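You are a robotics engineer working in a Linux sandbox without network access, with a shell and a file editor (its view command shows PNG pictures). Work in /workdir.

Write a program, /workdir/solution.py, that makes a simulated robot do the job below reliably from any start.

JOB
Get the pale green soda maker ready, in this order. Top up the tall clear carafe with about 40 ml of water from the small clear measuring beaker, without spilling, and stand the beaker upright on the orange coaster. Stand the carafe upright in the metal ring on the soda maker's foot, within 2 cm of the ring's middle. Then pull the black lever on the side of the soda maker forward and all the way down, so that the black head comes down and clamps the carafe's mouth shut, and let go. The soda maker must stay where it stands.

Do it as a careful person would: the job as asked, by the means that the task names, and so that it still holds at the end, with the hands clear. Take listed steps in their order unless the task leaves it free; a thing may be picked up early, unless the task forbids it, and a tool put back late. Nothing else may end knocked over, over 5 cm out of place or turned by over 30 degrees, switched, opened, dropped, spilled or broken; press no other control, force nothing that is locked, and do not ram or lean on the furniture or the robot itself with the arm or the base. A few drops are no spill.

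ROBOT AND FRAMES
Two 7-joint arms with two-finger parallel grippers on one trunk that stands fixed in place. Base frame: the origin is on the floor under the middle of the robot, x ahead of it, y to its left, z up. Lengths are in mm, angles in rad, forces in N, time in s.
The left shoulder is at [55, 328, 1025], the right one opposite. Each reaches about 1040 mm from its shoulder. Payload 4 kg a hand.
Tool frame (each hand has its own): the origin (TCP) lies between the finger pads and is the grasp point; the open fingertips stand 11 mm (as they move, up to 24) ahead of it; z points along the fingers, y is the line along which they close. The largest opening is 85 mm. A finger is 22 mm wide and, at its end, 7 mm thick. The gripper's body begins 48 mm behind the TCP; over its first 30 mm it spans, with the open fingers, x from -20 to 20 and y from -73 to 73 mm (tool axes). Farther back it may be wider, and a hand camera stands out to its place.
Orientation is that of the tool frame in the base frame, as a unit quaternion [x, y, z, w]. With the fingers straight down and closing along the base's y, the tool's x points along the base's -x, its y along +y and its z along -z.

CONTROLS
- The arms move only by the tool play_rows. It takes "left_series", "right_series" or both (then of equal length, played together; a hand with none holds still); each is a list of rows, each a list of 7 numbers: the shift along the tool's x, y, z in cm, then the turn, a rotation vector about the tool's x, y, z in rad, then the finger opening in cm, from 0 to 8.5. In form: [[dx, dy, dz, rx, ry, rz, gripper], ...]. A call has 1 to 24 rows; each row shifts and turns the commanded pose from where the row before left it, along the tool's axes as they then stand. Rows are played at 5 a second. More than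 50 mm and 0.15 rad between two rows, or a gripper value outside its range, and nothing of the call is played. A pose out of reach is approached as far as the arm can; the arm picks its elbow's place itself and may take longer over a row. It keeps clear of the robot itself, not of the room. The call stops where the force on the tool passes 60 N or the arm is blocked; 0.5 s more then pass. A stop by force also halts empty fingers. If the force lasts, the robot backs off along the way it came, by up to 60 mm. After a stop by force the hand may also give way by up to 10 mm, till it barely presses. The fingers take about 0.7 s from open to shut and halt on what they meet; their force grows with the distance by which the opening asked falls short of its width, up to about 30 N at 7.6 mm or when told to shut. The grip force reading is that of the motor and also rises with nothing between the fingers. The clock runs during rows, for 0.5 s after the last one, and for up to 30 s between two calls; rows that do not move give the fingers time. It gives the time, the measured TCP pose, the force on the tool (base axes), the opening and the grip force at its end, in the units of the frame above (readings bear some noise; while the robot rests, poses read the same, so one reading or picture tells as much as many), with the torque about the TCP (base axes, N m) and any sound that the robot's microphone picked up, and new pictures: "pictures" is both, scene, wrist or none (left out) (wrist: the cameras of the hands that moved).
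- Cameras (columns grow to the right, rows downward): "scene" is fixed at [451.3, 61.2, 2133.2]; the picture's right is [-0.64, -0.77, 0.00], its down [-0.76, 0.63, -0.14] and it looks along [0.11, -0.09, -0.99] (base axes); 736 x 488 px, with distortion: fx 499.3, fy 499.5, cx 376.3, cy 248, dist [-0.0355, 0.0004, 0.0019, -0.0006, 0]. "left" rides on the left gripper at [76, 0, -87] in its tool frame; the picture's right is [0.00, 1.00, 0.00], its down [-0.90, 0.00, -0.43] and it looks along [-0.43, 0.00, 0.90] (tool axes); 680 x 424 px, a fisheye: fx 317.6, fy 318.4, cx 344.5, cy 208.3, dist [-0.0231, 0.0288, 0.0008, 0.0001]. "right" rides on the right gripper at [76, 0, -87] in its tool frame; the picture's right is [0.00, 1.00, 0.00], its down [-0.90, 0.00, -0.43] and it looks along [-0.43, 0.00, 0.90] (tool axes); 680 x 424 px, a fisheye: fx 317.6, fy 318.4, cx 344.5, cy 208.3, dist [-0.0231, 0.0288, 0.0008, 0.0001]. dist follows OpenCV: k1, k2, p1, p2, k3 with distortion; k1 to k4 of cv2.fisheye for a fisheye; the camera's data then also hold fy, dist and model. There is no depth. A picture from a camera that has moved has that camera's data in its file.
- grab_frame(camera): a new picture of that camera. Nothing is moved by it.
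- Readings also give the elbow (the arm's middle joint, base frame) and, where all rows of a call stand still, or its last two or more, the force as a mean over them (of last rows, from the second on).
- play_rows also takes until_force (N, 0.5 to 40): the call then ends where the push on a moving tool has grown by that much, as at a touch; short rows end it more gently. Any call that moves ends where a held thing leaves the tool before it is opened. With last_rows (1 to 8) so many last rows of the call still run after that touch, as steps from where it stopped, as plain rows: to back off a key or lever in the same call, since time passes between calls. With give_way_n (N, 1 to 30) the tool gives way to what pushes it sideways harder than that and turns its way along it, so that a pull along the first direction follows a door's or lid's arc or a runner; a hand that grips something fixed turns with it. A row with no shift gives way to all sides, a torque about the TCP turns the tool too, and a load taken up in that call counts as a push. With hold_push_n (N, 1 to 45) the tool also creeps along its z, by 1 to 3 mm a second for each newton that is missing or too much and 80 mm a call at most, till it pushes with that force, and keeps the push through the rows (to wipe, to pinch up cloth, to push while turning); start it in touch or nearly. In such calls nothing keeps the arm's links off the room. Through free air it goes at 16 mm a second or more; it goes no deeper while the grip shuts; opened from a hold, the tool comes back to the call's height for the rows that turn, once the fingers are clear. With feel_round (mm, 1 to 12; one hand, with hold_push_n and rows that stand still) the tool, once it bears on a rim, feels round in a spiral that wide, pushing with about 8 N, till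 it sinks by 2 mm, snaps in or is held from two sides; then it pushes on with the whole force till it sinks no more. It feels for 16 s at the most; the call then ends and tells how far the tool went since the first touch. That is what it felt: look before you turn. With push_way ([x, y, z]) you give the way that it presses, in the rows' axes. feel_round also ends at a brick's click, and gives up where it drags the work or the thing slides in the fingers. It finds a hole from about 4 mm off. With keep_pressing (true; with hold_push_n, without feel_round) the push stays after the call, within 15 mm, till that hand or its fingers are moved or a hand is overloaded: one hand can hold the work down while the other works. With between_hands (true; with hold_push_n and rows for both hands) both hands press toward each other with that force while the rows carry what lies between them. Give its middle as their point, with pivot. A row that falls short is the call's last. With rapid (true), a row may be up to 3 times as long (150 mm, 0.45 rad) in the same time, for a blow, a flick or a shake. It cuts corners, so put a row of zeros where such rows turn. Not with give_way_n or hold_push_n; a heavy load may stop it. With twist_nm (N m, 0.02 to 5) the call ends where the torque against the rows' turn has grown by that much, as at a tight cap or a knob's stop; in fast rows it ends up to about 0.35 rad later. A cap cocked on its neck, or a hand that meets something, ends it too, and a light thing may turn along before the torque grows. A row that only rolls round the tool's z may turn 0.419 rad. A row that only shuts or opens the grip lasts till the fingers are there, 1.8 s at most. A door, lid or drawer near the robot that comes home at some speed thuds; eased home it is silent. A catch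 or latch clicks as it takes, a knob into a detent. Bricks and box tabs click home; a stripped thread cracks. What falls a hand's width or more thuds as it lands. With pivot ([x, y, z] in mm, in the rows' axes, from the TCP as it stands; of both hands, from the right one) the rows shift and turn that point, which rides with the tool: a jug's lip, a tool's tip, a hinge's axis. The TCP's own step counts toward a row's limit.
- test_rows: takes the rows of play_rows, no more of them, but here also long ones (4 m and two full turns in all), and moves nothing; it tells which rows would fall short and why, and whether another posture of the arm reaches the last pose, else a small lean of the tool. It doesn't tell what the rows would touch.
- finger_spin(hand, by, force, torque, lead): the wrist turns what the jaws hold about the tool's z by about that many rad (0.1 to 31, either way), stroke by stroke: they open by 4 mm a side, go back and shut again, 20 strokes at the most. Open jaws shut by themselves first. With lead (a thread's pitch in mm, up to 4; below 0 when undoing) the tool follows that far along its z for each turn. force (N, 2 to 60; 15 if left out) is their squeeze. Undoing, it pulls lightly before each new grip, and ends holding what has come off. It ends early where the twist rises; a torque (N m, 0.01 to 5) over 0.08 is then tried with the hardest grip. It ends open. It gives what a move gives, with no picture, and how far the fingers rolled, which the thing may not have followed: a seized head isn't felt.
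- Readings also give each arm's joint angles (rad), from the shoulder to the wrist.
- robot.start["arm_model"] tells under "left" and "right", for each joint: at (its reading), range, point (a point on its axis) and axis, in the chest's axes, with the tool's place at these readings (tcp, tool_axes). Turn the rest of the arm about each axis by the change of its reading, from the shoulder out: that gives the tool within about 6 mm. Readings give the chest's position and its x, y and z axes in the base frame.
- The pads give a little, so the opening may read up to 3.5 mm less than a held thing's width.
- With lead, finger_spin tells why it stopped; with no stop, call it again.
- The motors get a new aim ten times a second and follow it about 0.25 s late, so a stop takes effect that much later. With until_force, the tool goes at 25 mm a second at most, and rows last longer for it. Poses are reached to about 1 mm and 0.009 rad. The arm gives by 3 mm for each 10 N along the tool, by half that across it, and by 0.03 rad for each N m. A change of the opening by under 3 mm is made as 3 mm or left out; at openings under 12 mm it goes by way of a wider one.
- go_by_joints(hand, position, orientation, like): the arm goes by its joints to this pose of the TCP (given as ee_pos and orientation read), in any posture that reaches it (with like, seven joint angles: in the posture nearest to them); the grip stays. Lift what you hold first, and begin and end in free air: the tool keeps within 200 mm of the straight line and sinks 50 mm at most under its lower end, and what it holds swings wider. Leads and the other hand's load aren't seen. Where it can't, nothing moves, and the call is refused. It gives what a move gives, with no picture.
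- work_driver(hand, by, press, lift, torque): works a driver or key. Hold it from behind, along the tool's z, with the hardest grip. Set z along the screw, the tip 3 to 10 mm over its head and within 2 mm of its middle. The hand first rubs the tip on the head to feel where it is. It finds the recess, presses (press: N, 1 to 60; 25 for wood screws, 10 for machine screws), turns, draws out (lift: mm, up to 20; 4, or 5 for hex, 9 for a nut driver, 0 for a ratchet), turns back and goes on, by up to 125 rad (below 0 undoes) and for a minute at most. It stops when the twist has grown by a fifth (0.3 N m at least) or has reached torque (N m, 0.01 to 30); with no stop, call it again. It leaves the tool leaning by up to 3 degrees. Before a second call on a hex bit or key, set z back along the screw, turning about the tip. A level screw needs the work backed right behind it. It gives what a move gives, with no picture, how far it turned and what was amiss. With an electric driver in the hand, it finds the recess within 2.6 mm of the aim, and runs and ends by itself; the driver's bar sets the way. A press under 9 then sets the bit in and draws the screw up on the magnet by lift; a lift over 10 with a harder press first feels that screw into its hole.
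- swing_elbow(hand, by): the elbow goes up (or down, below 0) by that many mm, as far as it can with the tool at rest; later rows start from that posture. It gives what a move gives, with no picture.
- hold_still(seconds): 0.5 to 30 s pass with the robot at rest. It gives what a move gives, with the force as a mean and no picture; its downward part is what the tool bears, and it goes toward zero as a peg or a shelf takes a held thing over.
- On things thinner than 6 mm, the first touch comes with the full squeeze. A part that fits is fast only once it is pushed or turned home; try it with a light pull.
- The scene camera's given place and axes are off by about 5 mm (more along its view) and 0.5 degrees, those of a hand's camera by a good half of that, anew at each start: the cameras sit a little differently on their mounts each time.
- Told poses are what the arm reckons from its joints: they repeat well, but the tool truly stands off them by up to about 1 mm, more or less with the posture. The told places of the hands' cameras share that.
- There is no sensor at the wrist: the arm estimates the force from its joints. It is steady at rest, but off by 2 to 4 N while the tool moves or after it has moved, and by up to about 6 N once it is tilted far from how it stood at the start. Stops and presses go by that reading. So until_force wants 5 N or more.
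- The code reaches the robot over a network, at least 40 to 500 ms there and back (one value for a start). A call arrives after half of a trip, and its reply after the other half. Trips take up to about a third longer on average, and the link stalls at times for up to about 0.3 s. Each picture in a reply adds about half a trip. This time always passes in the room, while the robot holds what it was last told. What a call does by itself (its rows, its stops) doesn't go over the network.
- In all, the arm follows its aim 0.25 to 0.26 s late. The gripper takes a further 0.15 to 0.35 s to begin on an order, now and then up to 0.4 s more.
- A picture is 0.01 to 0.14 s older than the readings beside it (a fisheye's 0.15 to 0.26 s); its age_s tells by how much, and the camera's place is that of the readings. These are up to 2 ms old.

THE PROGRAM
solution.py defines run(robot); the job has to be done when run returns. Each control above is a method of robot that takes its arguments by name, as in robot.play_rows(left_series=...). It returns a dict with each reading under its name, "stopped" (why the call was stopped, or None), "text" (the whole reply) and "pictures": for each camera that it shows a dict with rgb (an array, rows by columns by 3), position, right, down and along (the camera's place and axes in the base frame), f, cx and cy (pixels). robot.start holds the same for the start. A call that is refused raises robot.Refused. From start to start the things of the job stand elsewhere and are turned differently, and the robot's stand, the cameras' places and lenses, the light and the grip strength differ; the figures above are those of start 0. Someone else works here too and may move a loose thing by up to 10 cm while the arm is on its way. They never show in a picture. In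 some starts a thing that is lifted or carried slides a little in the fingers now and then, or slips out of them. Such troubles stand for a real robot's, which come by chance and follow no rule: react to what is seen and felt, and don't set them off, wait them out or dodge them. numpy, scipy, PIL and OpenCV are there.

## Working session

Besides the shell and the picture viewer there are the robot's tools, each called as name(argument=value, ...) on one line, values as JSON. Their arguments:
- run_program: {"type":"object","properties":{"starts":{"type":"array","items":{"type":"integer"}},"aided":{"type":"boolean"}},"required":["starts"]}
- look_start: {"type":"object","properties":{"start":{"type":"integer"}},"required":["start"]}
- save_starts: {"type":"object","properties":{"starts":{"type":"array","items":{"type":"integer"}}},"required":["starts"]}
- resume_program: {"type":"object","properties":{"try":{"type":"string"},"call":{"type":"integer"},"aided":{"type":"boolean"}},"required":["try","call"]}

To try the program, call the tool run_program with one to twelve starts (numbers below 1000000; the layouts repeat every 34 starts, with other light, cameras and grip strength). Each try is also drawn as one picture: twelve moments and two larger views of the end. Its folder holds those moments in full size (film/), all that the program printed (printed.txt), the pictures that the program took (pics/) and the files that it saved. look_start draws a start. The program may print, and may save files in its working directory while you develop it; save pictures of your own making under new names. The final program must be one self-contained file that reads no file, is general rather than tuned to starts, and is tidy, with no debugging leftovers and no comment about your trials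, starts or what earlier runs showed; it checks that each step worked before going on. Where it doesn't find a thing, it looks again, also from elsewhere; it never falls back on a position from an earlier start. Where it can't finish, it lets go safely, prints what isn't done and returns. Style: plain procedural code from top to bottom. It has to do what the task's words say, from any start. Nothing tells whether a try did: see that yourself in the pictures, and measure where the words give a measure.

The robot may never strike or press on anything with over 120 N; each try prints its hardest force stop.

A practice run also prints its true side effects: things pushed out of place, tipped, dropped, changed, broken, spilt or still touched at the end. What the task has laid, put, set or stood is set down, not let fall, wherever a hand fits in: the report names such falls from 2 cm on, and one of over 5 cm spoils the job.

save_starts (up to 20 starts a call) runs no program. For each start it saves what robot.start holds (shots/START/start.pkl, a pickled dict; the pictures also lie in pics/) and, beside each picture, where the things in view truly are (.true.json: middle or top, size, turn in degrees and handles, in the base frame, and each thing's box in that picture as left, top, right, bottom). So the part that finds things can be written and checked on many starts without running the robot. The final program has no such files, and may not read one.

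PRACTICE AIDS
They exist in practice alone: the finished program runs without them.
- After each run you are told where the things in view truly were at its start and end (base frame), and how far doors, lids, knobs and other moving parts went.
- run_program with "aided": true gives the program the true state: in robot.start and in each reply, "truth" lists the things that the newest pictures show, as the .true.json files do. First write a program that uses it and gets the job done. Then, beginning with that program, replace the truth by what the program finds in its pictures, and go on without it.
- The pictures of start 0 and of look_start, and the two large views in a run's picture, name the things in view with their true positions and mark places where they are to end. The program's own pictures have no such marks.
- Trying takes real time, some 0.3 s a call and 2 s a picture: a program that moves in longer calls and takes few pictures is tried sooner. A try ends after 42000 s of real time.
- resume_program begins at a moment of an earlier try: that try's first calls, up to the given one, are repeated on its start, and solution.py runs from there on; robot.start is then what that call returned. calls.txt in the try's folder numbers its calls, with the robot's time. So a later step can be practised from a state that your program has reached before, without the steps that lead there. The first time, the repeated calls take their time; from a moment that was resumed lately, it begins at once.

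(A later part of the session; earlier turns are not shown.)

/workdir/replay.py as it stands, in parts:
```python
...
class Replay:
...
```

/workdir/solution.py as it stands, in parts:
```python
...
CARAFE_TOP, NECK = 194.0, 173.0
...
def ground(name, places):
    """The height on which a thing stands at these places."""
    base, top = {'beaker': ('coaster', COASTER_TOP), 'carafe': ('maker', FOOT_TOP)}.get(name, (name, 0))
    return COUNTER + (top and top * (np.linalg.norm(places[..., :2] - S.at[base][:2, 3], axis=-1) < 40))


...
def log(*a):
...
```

run_program(starts=[51,56,62,68], aided=true)

```text
start 51: the program ran to its end; ended at 629 s after 313 calls; force stops 0; side effects: none; picture: runs/038_start51/film.png
truly, at the start (base frame, mm): small measuring beaker middle [590.0, 220.0, 945.0], turned 180.0 degrees; soda carafe middle [537.0, 125.0, 1007.0], turned 125.0 degrees; cork coaster middle [758.0, 135.0, 913.0], turned -88.0 degrees; soda maker stand top [755.0, -10.0, 926.0], turned -90.0 degrees; soda maker clamp lever middle [770.0, -64.0, 1268.0], turned to 0.1 degrees (shut 0.0, open 85.0); strawberry middle [550.0, -338.0, 929.0], turned -154.0 degrees; strawberry middle [581.0, -297.0, 929.0], turned 86.0 degrees; blue berry dish middle [580.0, -320.0, 921.0], turned 90.0 degrees; strawberry middle [604.0, -330.0, 930.0], turned -29.0 degrees; yellow pasta dish middle [615.0, 370.0, 936.0], turned 90.0 degrees; pasta maker start button middle [701.0, 325.0, 1123.0], slid to -0.0 (shut 0.0, open 3.0); pasta die ring middle [689.0, 370.0, 1035.0], turned to 60.0 degrees (shut 0.0, open 60.0); white milk pitcher middle [570.0, -100.0, 972.0], turned -90.0 degrees; blender speed dial middle [717.0, -320.0, 995.0], turned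 to 0.0 degrees (shut 0.0, open 120.0); blender jug middle [810.0, -345.0, 1163.0], turned -90.0 degrees
truly, at the end (base frame, mm): small measuring beaker middle [590.0, 220.0, 945.0], turned 180.0 degrees; soda carafe middle [752.0, -11.0, 1023.0], turned 152.0 degrees; cork coaster middle [758.0, 135.0, 913.0], turned -88.0 degrees; soda maker clamp lever middle [732.0, -64.0, 1235.0], turned to 85.0 degrees (shut 0.0, open 85.0); pasta maker start button middle [701.0, 325.0, 1123.0], slid to -0.0 (shut 0.0, open 3.0); white milk pitcher middle [570.0, -100.0, 972.0], turned -90.0 degrees; strawberry middle [550.0, -338.0, 929.0], turned -154.0 degrees; pasta die ring middle [689.0, 370.0, 1035.0], turned to 60.0 degrees (shut 0.0, open 60.0); strawberry middle [581.0, -297.0, 929.0], turned 86.0 degrees; blue berry dish middle [580.0, -320.0, 921.0], turned 90.0 degrees; yellow pasta dish middle [615.0, 370.0, 936.0], turned 90.0 degrees; strawberry middle [604.0, -330.0, 930.0], turned -29.0 degrees; blender speed dial middle [717.0, -320.0, 995.0], turned to 0.0 degrees (shut 0.0, open 120.0); blender lid middle [810.0, -320.0, 1272.0], turned -90.0 degrees; soda maker head middle [754.0, -10.0, 1130.0], slid to 51.9 (shut 0.0, open 53.0); blender jug middle [810.0, -345.0, 1163.0], turned -90.0 degrees
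truly, parts that move: soda maker clamp lever turns from 0 (shut) to 85 (open) degrees: 0.1 at the start, 0.1 to 85 on the way, 85 at the end; pasta maker start button slides from 0 (shut) to 3 (open) mm: -0 at the start, -0 to -0 on the way, -0 at the end; pasta die ring turns from 0 (shut) to 60 (open) degrees: 60 at the start, 60 to 60 on the way, 60 at the end; blender speed dial turns from 0 (shut) to 120 (open) degrees: 0 at the start, 0 to 0 on the way, 0 at the end; soda maker head slides from 0 (shut) to 53 (open) mm: 0.2 at the start, 0.2 to 51.9 on the way, 51.9 at the end; soda maker gas button slides from 0 (shut) to 8 (open) mm: -0 at the start, -0 to -0 on the way, -0 at the end; pasta maker lid turns from 0 (shut) to 98 (open) degrees: -0 at the start, -0 to -0 on the way, -0 at the end; blender drive turns from 0 (shut) to 180 (open) degrees: 0 at the start, 0 to 0 on the way, 0 at the end
Looking again, because the carafe slipped out of the fingers
Looking again, because the carafe slid in the fingers
Done: about 0 ml added, beaker on the coaster, carafe clamped in the ring.

start 56: the program ran to its end; ended at 1133 s after 521 calls; force stops 0; side effects: none; picture: runs/038_start56/film.png
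truly, at the start (base frame, mm): small measuring beaker middle [590.0, 220.0, 945.0], turned 180.0 degrees; soda carafe middle [523.0, 127.0, 1007.0], turned -34.0 degrees; cork coaster middle [832.0, 174.0, 913.0], turned 47.0 degrees; soda maker stand top [755.0, -10.0, 926.0], turned -90.0 degrees; soda maker clamp lever middle [770.0, -64.0, 1268.0], turned to 0.1 degrees (shut 0.0, open 85.0); strawberry middle [550.0, -338.0, 929.0], turned -154.0 degrees; strawberry middle [581.0, -297.0, 929.0], turned 86.0 degrees; blue berry dish middle [580.0, -320.0, 921.0], turned 90.0 degrees; strawberry middle [604.0, -330.0, 930.0], turned -29.0 degrees; yellow pasta dish middle [615.0, 370.0, 936.0], turned 90.0 degrees; pasta maker start button middle [701.0, 325.0, 1123.0], slid to -0.0 (shut 0.0, open 3.0); pasta die ring middle [689.0, 370.0, 1035.0], turned to 60.0 degrees (shut 0.0, open 60.0); white milk pitcher middle [570.0, -100.0, 972.0], turned -90.0 degrees; blender speed dial middle [717.0, -320.0, 995.0], turned to 0.0 degrees (shut 0.0, open 120.0); blender jug middle [810.0, -345.0, 1163.0], turned -90.0 degrees; blender drive middle [810.0, -320.0, 1056.0], turned to 0.0 degrees (shut 0.0, open 180.0)
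truly, at the end (base frame, mm): small measuring beaker middle [590.0, 220.0, 945.0], turned 180.0 degrees; soda carafe middle [723.0, 7.0, 1033.0], turned -32.0 degrees; cork coaster middle [832.0, 174.0, 913.0], turned 47.0 degrees; soda maker clamp lever middle [770.0, -64.0, 1268.0], turned to 0.2 degrees (shut 0.0, open 85.0); white milk pitcher middle [570.0, -100.0, 972.0], turned -90.0 degrees; strawberry middle [581.0, -297.0, 929.0], turned 86.0 degrees; strawberry middle [550.0, -338.0, 929.0], turned -154.0 degrees; pasta maker start button middle [701.0, 325.0, 1123.0], slid to -0.0 (shut 0.0, open 3.0); blue berry dish middle [580.0, -320.0, 921.0], turned 90.0 degrees; strawberry middle [604.0, -330.0, 930.0], turned -29.0 degrees; soda maker head middle [755.0, -10.0, 1182.0], slid to 0.2 (shut 0.0, open 53.0); blender speed dial middle [717.0, -320.0, 995.0], turned to 0.0 degrees (shut 0.0, open 120.0); soda maker gas button middle [780.0, -10.0, 1274.0], slid to -0.0 (shut 0.0, open 8.0); blender lid middle [810.0, -320.0, 1272.0], turned -90.0 degrees; pasta die ring middle [689.0, 370.0, 1035.0], turned to 60.0 degrees (shut 0.0, open 60.0); blender jug middle [810.0, -345.0, 1163.0], turned -90.0 degrees
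truly, parts that move: soda maker clamp lever turns from 0 (shut) to 85 (open) degrees: 0.1 at the start, 0.1 to 0.2 on the way, 0.2 at the end; pasta maker start button slides from 0 (shut) to 3 (open) mm: -0 at the start, -0 to -0 on the way, -0 at the end; pasta die ring turns from 0 (shut) to 60 (open) degrees: 60 at the start, 60 to 60 on the way, 60 at the end; blender speed dial turns from 0 (shut) to 120 (open) degrees: 0 at the start, 0 to 0 on the way, 0 at the end; blender drive turns from 0 (shut) to 180 (open) degrees: 0 at the start, 0 to 0 on the way, 0 at the end; soda maker head slides from 0 (shut) to 53 (open) mm: 0.2 at the start, 0.2 to 0.2 on the way, 0.2 at the end; soda maker gas button slides from 0 (shut) to 8 (open) mm: -0 at the start, -0 to -0 on the way, -0 at the end; pasta maker lid turns from 0 (shut) to 98 (open) degrees: -0 at the start, -0 to -0 on the way, -0 at the end
Looking again, because the carafe slipped out of the fingers
Looking again, because the maker was not found
Looking again, because the maker was not found
Looking again, because the maker was not found
Looking again, because the maker was not found
Looking again, because the maker was not found
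Looking again, because the maker was not found
Looking again, because the maker was not found
Looking again, because the maker was not found
Looking again, because the carafe was not found
Looking again, because the maker was not found
Looking again, because the maker was not found
Not done: stand the beaker on the coaster, stand the carafe in the ring, pull the lever down, clear the hands

start 62: the program ran to its end; ended at 1032 s after 521 calls; force stops 0; side effects: none; picture: runs/038_start62/film.png
truly, at the start (base frame, mm): small measuring beaker middle [601.0, 114.0, 945.0], turned 73.0 degrees; soda carafe middle [511.0, -20.0, 1007.0], turned 83.0 degrees; cork coaster middle [810.0, 33.0, 913.0], turned 86.0 degrees; soda maker stand top [755.0, -110.0, 926.0], turned -90.0 degrees; soda maker clamp lever middle [770.0, -164.0, 1268.0], turned to 0.1 degrees (shut 0.0, open 85.0); white milk pitcher middle [570.0, -200.0, 972.0], turned -90.0 degrees; strawberry middle [550.0, -438.0, 929.0], turned -154.0 degrees; strawberry middle [581.0, -397.0, 929.0], turned 86.0 degrees; blue berry dish middle [580.0, -420.0, 921.0], turned 90.0 degrees; yellow pasta dish middle [615.0, 270.0, 936.0], turned 90.0 degrees; strawberry middle [604.0, -430.0, 930.0], turned -29.0 degrees; pasta die ring middle [689.0, 270.0, 1035.0], turned to 60.0 degrees (shut 0.0, open 60.0); pasta maker start button middle [701.0, 225.0, 1123.0], slid to -0.0 (shut 0.0, open 3.0); blender speed dial middle [717.0, -420.0, 995.0], turned to 0.0 degrees (shut 0.0, open 120.0); flour crock middle [610.0, 610.0, 965.0], turned -90.0 degrees; soda maker head middle [755.0, -110.0, 1182.0], slid to 0.2 (shut 0.0, open 53.0)
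truly, at the end (base frame, mm): small measuring beaker middle [601.0, 114.0, 945.0], turned 73.0 degrees; soda carafe middle [755.0, -110.0, 1023.0], turned 67.0 degrees; cork coaster middle [810.0, 33.0, 913.0], turned 86.0 degrees; soda maker clamp lever middle [734.0, -164.0, 1235.0], turned to 85.0 degrees (shut 0.0, open 85.0); white milk pitcher middle [570.0, -200.0, 972.0], turned -90.0 degrees; pasta maker start button middle [701.0, 225.0, 1123.0], slid to -0.0 (shut 0.0, open 3.0); pasta die ring middle [689.0, 270.0, 1035.0], turned to 60.0 degrees (shut 0.0, open 60.0); yellow pasta dish middle [615.0, 270.0, 936.0], turned 90.0 degrees; soda maker head middle [755.0, -110.0, 1130.0], slid to 51.9 (shut 0.0, open 53.0); strawberry middle [581.0, -397.0, 929.0], turned 86.0 degrees; soda maker gas button middle [780.0, -110.0, 1274.0], slid to -0.0 (shut 0.0, open 8.0); strawberry middle [550.0, -438.0, 929.0], turned -154.0 degrees; blue berry dish middle [580.0, -420.0, 921.0], turned 90.0 degrees; strawberry middle [604.0, -430.0, 930.0], turned -29.0 degrees; blender speed dial middle [717.0, -420.0, 995.0], turned to 0.0 degrees (shut 0.0, open 120.0)
truly, parts that move: soda maker clamp lever turns from 0 (shut) to 85 (open) degrees: 0.1 at the start, 0.1 to 85 on the way, 85 at the end; pasta die ring turns from 0 (shut) to 60 (open) degrees: 60 at the start, 60 to 60 on the way, 60 at the end; pasta maker start button slides from 0 (shut) to 3 (open) mm: -0 at the start, -0 to -0 on the way, -0 at the end; blender speed dial turns from 0 (shut) to 120 (open) degrees: 0 at the start, 0 to 0 on the way, 0 at the end; soda maker head slides from 0 (shut) to 53 (open) mm: 0.2 at the start, 0.2 to 51.9 on the way, 51.9 at the end; soda maker gas button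 slides from 0 (shut) to 8 (open) mm: -0 at the start, -0 to -0 on the way, -0 at the end; pasta maker lid turns from 0 (shut) to 98 (open) degrees: -0 at the start, -0 to -0 on the way, -0 at the end; blender drive turns from 0 (shut) to 180 (open) degrees: 0 at the start, 0 to 0 on the way, 0 at the end
Looking again, because the carafe slid in the fingers
Looking again, because the carafe slipped out of the fingers
Done: about 0 ml added, beaker on the coaster, carafe clamped in the ring.

start 68: the program ran to its end; ended at 619 s after 275 calls; force stops 0; side effects: none; picture: runs/038_start68/film.png
truly, at the start (base frame, mm): small measuring beaker middle [492.0, 169.0, 945.0], turned -48.0 degrees; soda carafe middle [469.0, 42.0, 1007.0], turned -118.0 degrees; cork coaster middle [816.0, 136.0, 913.0], turned -27.0 degrees; soda maker stand top [705.0, -60.0, 926.0], turned -90.0 degrees; soda maker clamp lever middle [720.0, -114.0, 1268.0], turned to 0.1 degrees (shut 0.0, open 85.0); strawberry middle [500.0, -388.0, 929.0], turned -154.0 degrees; strawberry middle [531.0, -347.0, 929.0], turned 86.0 degrees; blue berry dish middle [530.0, -370.0, 921.0], turned 90.0 degrees; strawberry middle [554.0, -380.0, 930.0], turned -29.0 degrees; yellow pasta dish middle [565.0, 320.0, 936.0], turned 90.0 degrees; white milk pitcher middle [520.0, -150.0, 972.0], turned -90.0 degrees; pasta die ring middle [639.0, 320.0, 1035.0], turned to 60.0 degrees (shut 0.0, open 60.0); pasta maker start button middle [651.0, 275.0, 1123.0], slid to -0.0 (shut 0.0, open 3.0); blender speed dial middle [667.0, -370.0, 995.0], turned to 0.0 degrees (shut 0.0, open 120.0); blender jug middle [760.0, -395.0, 1163.0], turned -90.0 degrees; blender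 drive middle [760.0, -370.0, 1056.0], turned to 0.0 degrees (shut 0.0, open 180.0)
truly, at the end (base frame, mm): small measuring beaker middle [492.0, 169.0, 945.0], turned -48.0 degrees; soda carafe middle [509.0, 9.0, 1007.0], turned -111.0 degrees; cork coaster middle [816.0, 136.0, 913.0], turned -27.0 degrees; soda maker stand top [705.0, -60.0, 926.0], turned -90.0 degrees; soda maker clamp lever middle [720.0, -114.0, 1268.0], turned to 0.1 degrees (shut 0.0, open 85.0); soda maker head middle [705.0, -60.0, 1182.0], slid to 0.2 (shut 0.0, open 53.0); soda maker gas button middle [730.0, -60.0, 1274.0], slid to -0.0 (shut 0.0, open 8.0); white milk pitcher middle [520.0, -150.0, 972.0], turned -90.0 degrees; pasta maker start button middle [651.0, 275.0, 1123.0], slid to -0.0 (shut 0.0, open 3.0); soda maker middle [750.0, -60.0, 1086.0], turned -90.0 degrees; strawberry middle [531.0, -347.0, 929.0], turned 86.0 degrees; strawberry middle [500.0, -388.0, 929.0], turned -154.0 degrees; blue berry dish middle [530.0, -370.0, 921.0], turned 90.0 degrees; strawberry middle [554.0, -380.0, 930.0], turned -29.0 degrees; blender speed dial middle [667.0, -370.0, 995.0], turned to 0.0 degrees (shut 0.0, open 120.0); blender lid middle [760.0, -370.0, 1272.0], turned -90.0 degrees
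truly, parts that move: soda maker clamp lever turns from 0 (shut) to 85 (open) degrees: 0.1 at the start, 0.1 to 0.1 on the way, 0.1 at the end; pasta die ring turns from 0 (shut) to 60 (open) degrees: 60 at the start, 60 to 60 on the way, 60 at the end; pasta maker start button slides from 0 (shut) to 3 (open) mm: -0 at the start, -0 to -0 on the way, -0 at the end; blender speed dial turns from 0 (shut) to 120 (open) degrees: 0 at the start, 0 to 0 on the way, 0 at the end; blender drive turns from 0 (shut) to 180 (open) degrees: 0 at the start, 0 to 0 on the way, 0 at the end; soda maker head slides from 0 (shut) to 53 (open) mm: 0.2 at the start, 0.2 to 0.2 on the way, 0.2 at the end; soda maker gas button slides from 0 (shut) to 8 (open) mm: -0 at the start, -0 to -0 on the way, -0 at the end; pasta maker lid turns from 0 (shut) to 98 (open) degrees: -0 at the start, -0 to -0 on the way, -0 at the end
Looking again, because there is no room for the hand
Looking again, because there is no room for the hand
Looking again, because there is no room for the hand
Looking again, because there is no room for the hand
Looking again, because there is no room for the hand
Looking again, because there is no room for the hand
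Looking again, because there is no room for the hand
Looking again, because there is no room for the hand
Looking again, because there is no room for the hand
Looking again, because there is no room for the hand
Looking again, because there is no room for the hand
Looking again, because there is no room for the hand
Not done: stand the carafe in the ring, pull the lever down, clear the hands
```

```bash
cd /workdir
cat > sl.sh <<'EOF'
#!/bin/bash
# sl.sh RUN_START PATTERN BEFORE : compact log before a pattern
grep -B$3 -m${4:-9} "$2" runs/$1/log.txt | grep -v -E '##  *(check|survey|search) |look (left|right)' | sed -E 's/q\[[^]]*\]//; s/(carafe_to_ring|beaker_to_coaster)>//; s/>slide>play//; s/\.[0-9]+([],])/\1/g; s/ +/ /g; s/; the commanded.*//; s/yaw 0 //' | cut -c1-130
EOF
chmod +x sl.sh; for s in 51 56 62; do echo == $s; ./sl.sh 038_start$s "TROUBLE the carafe sli" 11; done
```

```text
== 51
39 t116.7 take l [514, 150, 1133] F[-0, 0, -0] gap 85.3
40 t120.0 take l [541, 118, 1081] F[1, 2, 0] gap 85.3
41 t122.1 take>set_fingers>play l [541, 118, 1081] F[0, 2, 0] gap 57.5
42 t123.2 take>set_fingers>play l [541, 118, 1081] F[0, 2, 0] gap 57.5
43 t124.8 take l [541, 118, 1106] F[-1, 0, -1] gap 54.0
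 STOP stopped in row 4 (left hand): the held thing left the tool
 ## TROUBLE the carafe slipped out of the fingers
--
187 t383.1 bring>creep>check_neck l [570, 102, 1107] F[-2, -2, -0] gap 52.7
 STOP stopped in row 3 (left hand): the force on the tool changed by as much as was asked
188 t384.7 bring>creep>check_neck>let_go>set_fingers>play l [569, 102, 1107] F[-0, 0, -1] gap 85.3
189 t386.6 bring>creep>check_neck>let_go l [540, 132, 1165] F[0, 2, -1] gap 85.3
 ## TROUBLE the carafe slid in the fingers
== 56
 ## held carafe [653, 61, 946] score 0.79 err [1, 0, 1] slip [0, -0, -0] [-0, -0, 0] 
174 t332.3 creep l [684, 40, 1118] F[-0, 0, -3] gap 58.4
 ## held carafe [679, 45, 946] score 0.80 err [0, 1, 1] slip [-0, 0, -0] [0, -0, 0] 
178 t337.0 creep l [709, 21, 1117] F[-1, 0, -3] gap 58.4
 ## held carafe [705, 25, 947] score 0.86 err [0, -0, 0] slip [0, 0, -0] [-0, 0, -0] 
182 t342.5 creep l [735, 2, 1120] F[-1, -1, 2] gap 55.1
 STOP stopped in row 4 (left hand): the held thing left the tool
 ## TROUBLE the carafe slipped out of the fingers
== 62
345 t625.1 bring>creep>check_neck l [518, -23, 1107] F[-0, -1, -2] gap 54.5
 STOP stopped in row 3 (left hand): the force on the tool changed by as much as was asked
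346 t626.7 bring>creep>check_neck>let_go>set_fingers>play l [517, -23, 1107] F[-0, -0, -3] gap 84.7
347 t628.9 bring>creep>check_neck>let_go l [479, -9, 1166] F[0, -0, -3] gap 84.7
 ## TROUBLE the carafe slid in the fingers
--
388 t742.7 take l [528, -34, 1081] F[-2, -0, -1] gap 84.7
389 t745.0 take>set_fingers>play l [528, -34, 1081] F[-2, -0, -1] gap 57.7
390 t746.2 take>set_fingers>play l [528, -34, 1081] F[-2, -0, -1] gap 57.7
391 t747.9 take l [528, -34, 1106] F[-0, -0, -8] gap 57.7
 ## held carafe [523, -33, 934] score 0.76 err [1, -2, -1] slip [-0, 0, 1] [0, 0, 0] 
394 t752.1 bring>creep l [561, -36, 1106] F[-1, -0, -8] gap 57.7
 ## held carafe [556, -35, 934] score 0.80 err [2, -1, -0] slip [-0, -0, 0] [-0, 0, -0] 
397 t756.9 bring>creep l [594, -38, 1106] F[0, -0, -2] gap 53.9
 STOP stopped in row 4 (left hand): the held thing left the tool
 ## TROUBLE the carafe slipped out of the fingers
```

```bash
cd /workdir && echo == 68; ./sl.sh 038_start68 "TROUBLE" 6 1; grep -n "TROUBLE" -B2 runs/038_start68/log.txt | sed -n 4,12p | cut -c1-140; echo == 56; grep -A200 -m1 "TROUBLE" runs/038_start56/log.txt | grep '## survey' | head -3; grep '## survey' runs/038_start56/log.txt | sed -n '1,4p;11,18p' | cut -c1-130
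```

```text
== 68
 ## held carafe [608, 8, 933] score 0.67 err [3, -2, 1] slip [0, -0, -0] [0, -1, 0] 
 ## TROUBLE there is no room for the hand
--
89-   ## survey coaster [816, 136, 910] score 1.58 err [-0.3, 0.4, 0.0] yaw 0  1.58 0.00 0.00 0.00
90-   ## survey beaker [506, 154, 910] score 0.53 err [1.0, -0.0, 0.0] yaw 1  0.53 0.31 0.30 0.26
91:   ## TROUBLE there is no room for the hand
--
105-   ## survey coaster [816, 137, 910] score 1.59 err [-0.0, 0.7, 0.0] yaw 0  1.59 0.00 0.00 0.00
106-   ## survey beaker [506, 155, 910] score 0.58 err [1.4, 0.6, 0.0] yaw 0  0.58 0.31 0.31 0.29
107:   ## TROUBLE there is no room for the hand
--
== 56
   ## survey maker [733, -7, 910] score 0.34 err [-22.2, 3.0, 0.0] yaw -3  0.34 0.26 0.18 0.14
   ## survey maker [729, 2, 910] score 0.31 err [-26.2, 12.0, 0.0] yaw -9  0.31 0.23 0.22 0.18
   ## survey maker [727, -8, 910] score 0.38 err [-27.6, 2.0, 0.0] yaw -1  0.38 0.24 0.20 0.17
   ## survey maker [754, -10, 910] score 0.98 err [-1.2, 0.1, 0.0] yaw 0  0.98 0.27 0.22 0.20
   ## survey coaster [835, 174, 910] score 1.09 err [2.8, -0.3, 0.0] yaw 0  1.09 0.28 0.00 0.00
   ## survey carafe [524, 127, 910] score 0.70 err [0.5, -0.0, 0.0] yaw 0  0.70 0.35 0.27 0.23
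   ## survey beaker [571, 221, 910] score 0.42 err [0.1, 0.7, 0.0] yaw -1  0.42 0.27 0.25 0.22
   ## survey maker [727, -7, 910] score 0.36 err [-28.2, 3.4, 0.0] yaw -4  0.36 0.25 0.19 0.18
   ## survey maker [728, -7, 910] score 0.35 err [-27.0, 2.5, 0.0] yaw -2  0.35 0.23 0.17 0.16
   ## survey maker [738, -8, 910] score 0.41 err [-17.1, 2.4, 0.0] yaw -2  0.41 0.27 0.18 0.16
   ## survey coaster [832, 174, 910] score 1.49 err [0.1, 0.4, 0.0] yaw 0  1.49 0.40 0.00 0.00
   ## survey carafe [726, 7, 926] score 0.37 err [3.0, 0.3, -10.0] yaw 0  0.37 0.34 0.26 0.22
   ## survey maker [728, -1, 910] score 0.31 err [-27.4, 8.5, 0.0] yaw -7  0.31 0.23 0.20 0.15
   ## survey maker [728, -8, 910] score 0.37 err [-27.1, 2.4, 0.0] yaw -1  0.37 0.24 0.21 0.20
```

```bash
cd /workdir && export OMP_NUM_THREADS=1 OPENBLAS_NUM_THREADS=1
cat > t_68.py <<'EOF'
import replay, traceback, sys, numpy as np
text=open('/workdir/runs/038_start68/solution.py').read().split('# ---------------------------------------------------------------- recorder')[0]
open('/tmp/s68.py','w').write(text)
G={'log':lambda *a:None}; exec(compile(text,'/tmp/s68.py','exec'),G)
n=[0]
def pr(*a):
    print(*a,[(f.name,f.lineno) for f in traceback.extract_tb(sys.exc_info()[2])]); n[0]+=1
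    S=G['S']; D=G['DEG']
    print('in_hand',np.round(np.linalg.inv(S.in_hand),2).tolist())
    place=G['carry'](S.at['maker'],[0,0,16])
    for az,way in zip((-35,-25,-45,-15,-5,-55),G['ways_to_put'](S.in_hand,place,(-35,-25,-45,-15,-5,-55),125,21)):
        print(az,[round(G['room']([p],G['hand_points'](85),['carafe'])) for p in way],G['reaches']('left',way),[None if q is None else (round(q[2],2),round(q[3],2)) for q in [G['posture']('left',p) for p in way]])
    if n[0]==2: raise SystemExit
G['print']=pr
G['run'](replay.Replay(38,68))
EOF
python t_68.py
```

```text
Looking again, because there is no room for the hand [('run', 1307), ('beaker_to_coaster', 1344), ('needed', 899)]
in_hand [[0.32, -0.09, 0.94, 11.27], [-0.02, -1.0, -0.08, -1.06], [0.95, 0.01, -0.32, 177.64], [0.0, 0.0, 0.0, 1.0]]
-35 [78, -6, -6, 10] True [(np.float64(-0.04), np.float64(2.02)), (np.float64(-0.09), np.float64(1.61)), (np.float64(-0.07), np.float64(1.64)), (np.float64(-0.16), np.float64(1.67))]
-25 [77, -6, -6, 10] True [(np.float64(0.05), np.float64(2.01)), (np.float64(0.11), np.float64(1.62)), (np.float64(0.08), np.float64(1.65)), (np.float64(0.18), np.float64(1.68))]
-45 [71, -6, -6, 10] True [(np.float64(-0.03), np.float64(1.95)), (np.float64(-0.06), np.float64(1.57)), (np.float64(-0.07), np.float64(1.6)), (np.float64(-0.02), np.float64(1.62))]
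-15 [57, -6, -6, 10] True [(np.float64(0.02), np.float64(1.93)), (np.float64(0.04), np.float64(1.56)), (np.float64(0.05), np.float64(1.59)), (np.float64(0.0), np.float64(1.61))]
-5 [48, -6, -6, 10] True [(np.float64(-0.03), np.float64(1.78)), (np.float64(-0.06), np.float64(1.46)), (np.float64(-0.05), np.float64(1.49)), (np.float64(-0.07), np.float64(1.5))]
-55 [50, -6, -6, 10] True [(np.float64(0.02), np.float64(1.81)), (np.float64(0.05), np.float64(1.48)), (np.float64(0.04), np.float64(1.51)), (np.float64(0.06), np.float64(1.52))]
Looking again, because there is no room for the hand [('run', 1307), ('beaker_to_coaster', 1340), ('needed', 899)]
in_hand [[0.32, -0.09, 0.94, 11.27], [-0.02, -1.0, -0.08, -1.06], [0.95, 0.01, -0.32, 177.64], [0.0, 0.0, 0.0, 1.0]]
-35 [78, -6, -6, 10] True [(np.float64(-0.04), np.float64(2.02)), (np.float64(-0.09), np.float64(1.61)), (np.float64(-0.07), np.float64(1.65)), (np.float64(-0.16), np.float64(1.67))]
-25 [78, -6, -6, 10] True [(np.float64(0.05), np.float64(2.01)), (np.float64(0.11), np.float64(1.62)), (np.float64(0.08), np.float64(1.65)), (np.float64(0.18), np.float64(1.68))]
-45 [75, -6, -6, 10] True [(np.float64(-0.03), np.float64(1.95)), (np.float64(-0.06), np.float64(1.57)), (np.float64(-0.07), np.float64(1.6)), (np.float64(-0.02), np.float64(1.62))]
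-15 [61, -6, -6, 10] True [(np.float64(0.02), np.float64(1.93)), (np.float64(0.04), np.float64(1.57)), (np.float64(0.05), np.float64(1.6)), (np.float64(0.0), np.float64(1.62))]
-5 [52, -6, -6, 10] True [(np.float64(-0.03), np.float64(1.78)), (np.float64(-0.06), np.float64(1.46)), (np.float64(-0.05), np.float64(1.49)), (np.float64(-0.07), np.float64(1.5))]
-55 [54, -6, -6, 10] True [(np.float64(0.02), np.float64(1.81)), (np.float64(0.05), np.float64(1.48)), (np.float64(0.04), np.float64(1.51)), (np.float64(0.06), np.float64(1.52))]
```

```bash
cd /workdir && wc -l src/*.py && cat build.sh && cat ed.py
```

```text
   44 src/arm.py
   45 src/base.py
   41 src/dev.py
   25 src/e1.py
   37 src/e2.py
   35 src/e3.py
   34 src/e4.py
  411 src/p1_motion.py
  465 src/p2_vision.py
  446 src/p3_steps.py
   67 src/rec.py
   66 src/stub.py
 1716 total
#!/bin/bash
# build.sh dev | final
cd /workdir/src
case $1 in
 dev) cat p1_motion.py p2_vision.py p3_steps.py rec.py;;
 final) cat p1_motion.py p2_vision.py p3_steps.py | grep -v -E '^\s*(log\(|S\.dbg = )';;
esac > ../solution.py
python -c "compile(open('/workdir/solution.py').read(),'s','exec')"
p1,p2,p3='/workdir/src/p1_motion.py','/workdir/src/p2_vision.py','/workdir/src/p3_steps.py'
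def sub(f,a,b):
    s=open(f).read(); assert s.count(a)==1,(f,a,s.count(a)); open(f,'w').write(s.replace(a,b))
def fn(f,name,new):
    """Replaces the top-level function of this name."""
    import re
    s=open(f).read(); m=re.search(r'^def %s\(.*?(?=\n\n\n|\Z)'%name,s,re.S|re.M); assert m,name
    open(f,'w').write(s[:m.start()]+new.strip('\n')+('\n' if m.end()==len(s) else '')+s[m.end():])
```

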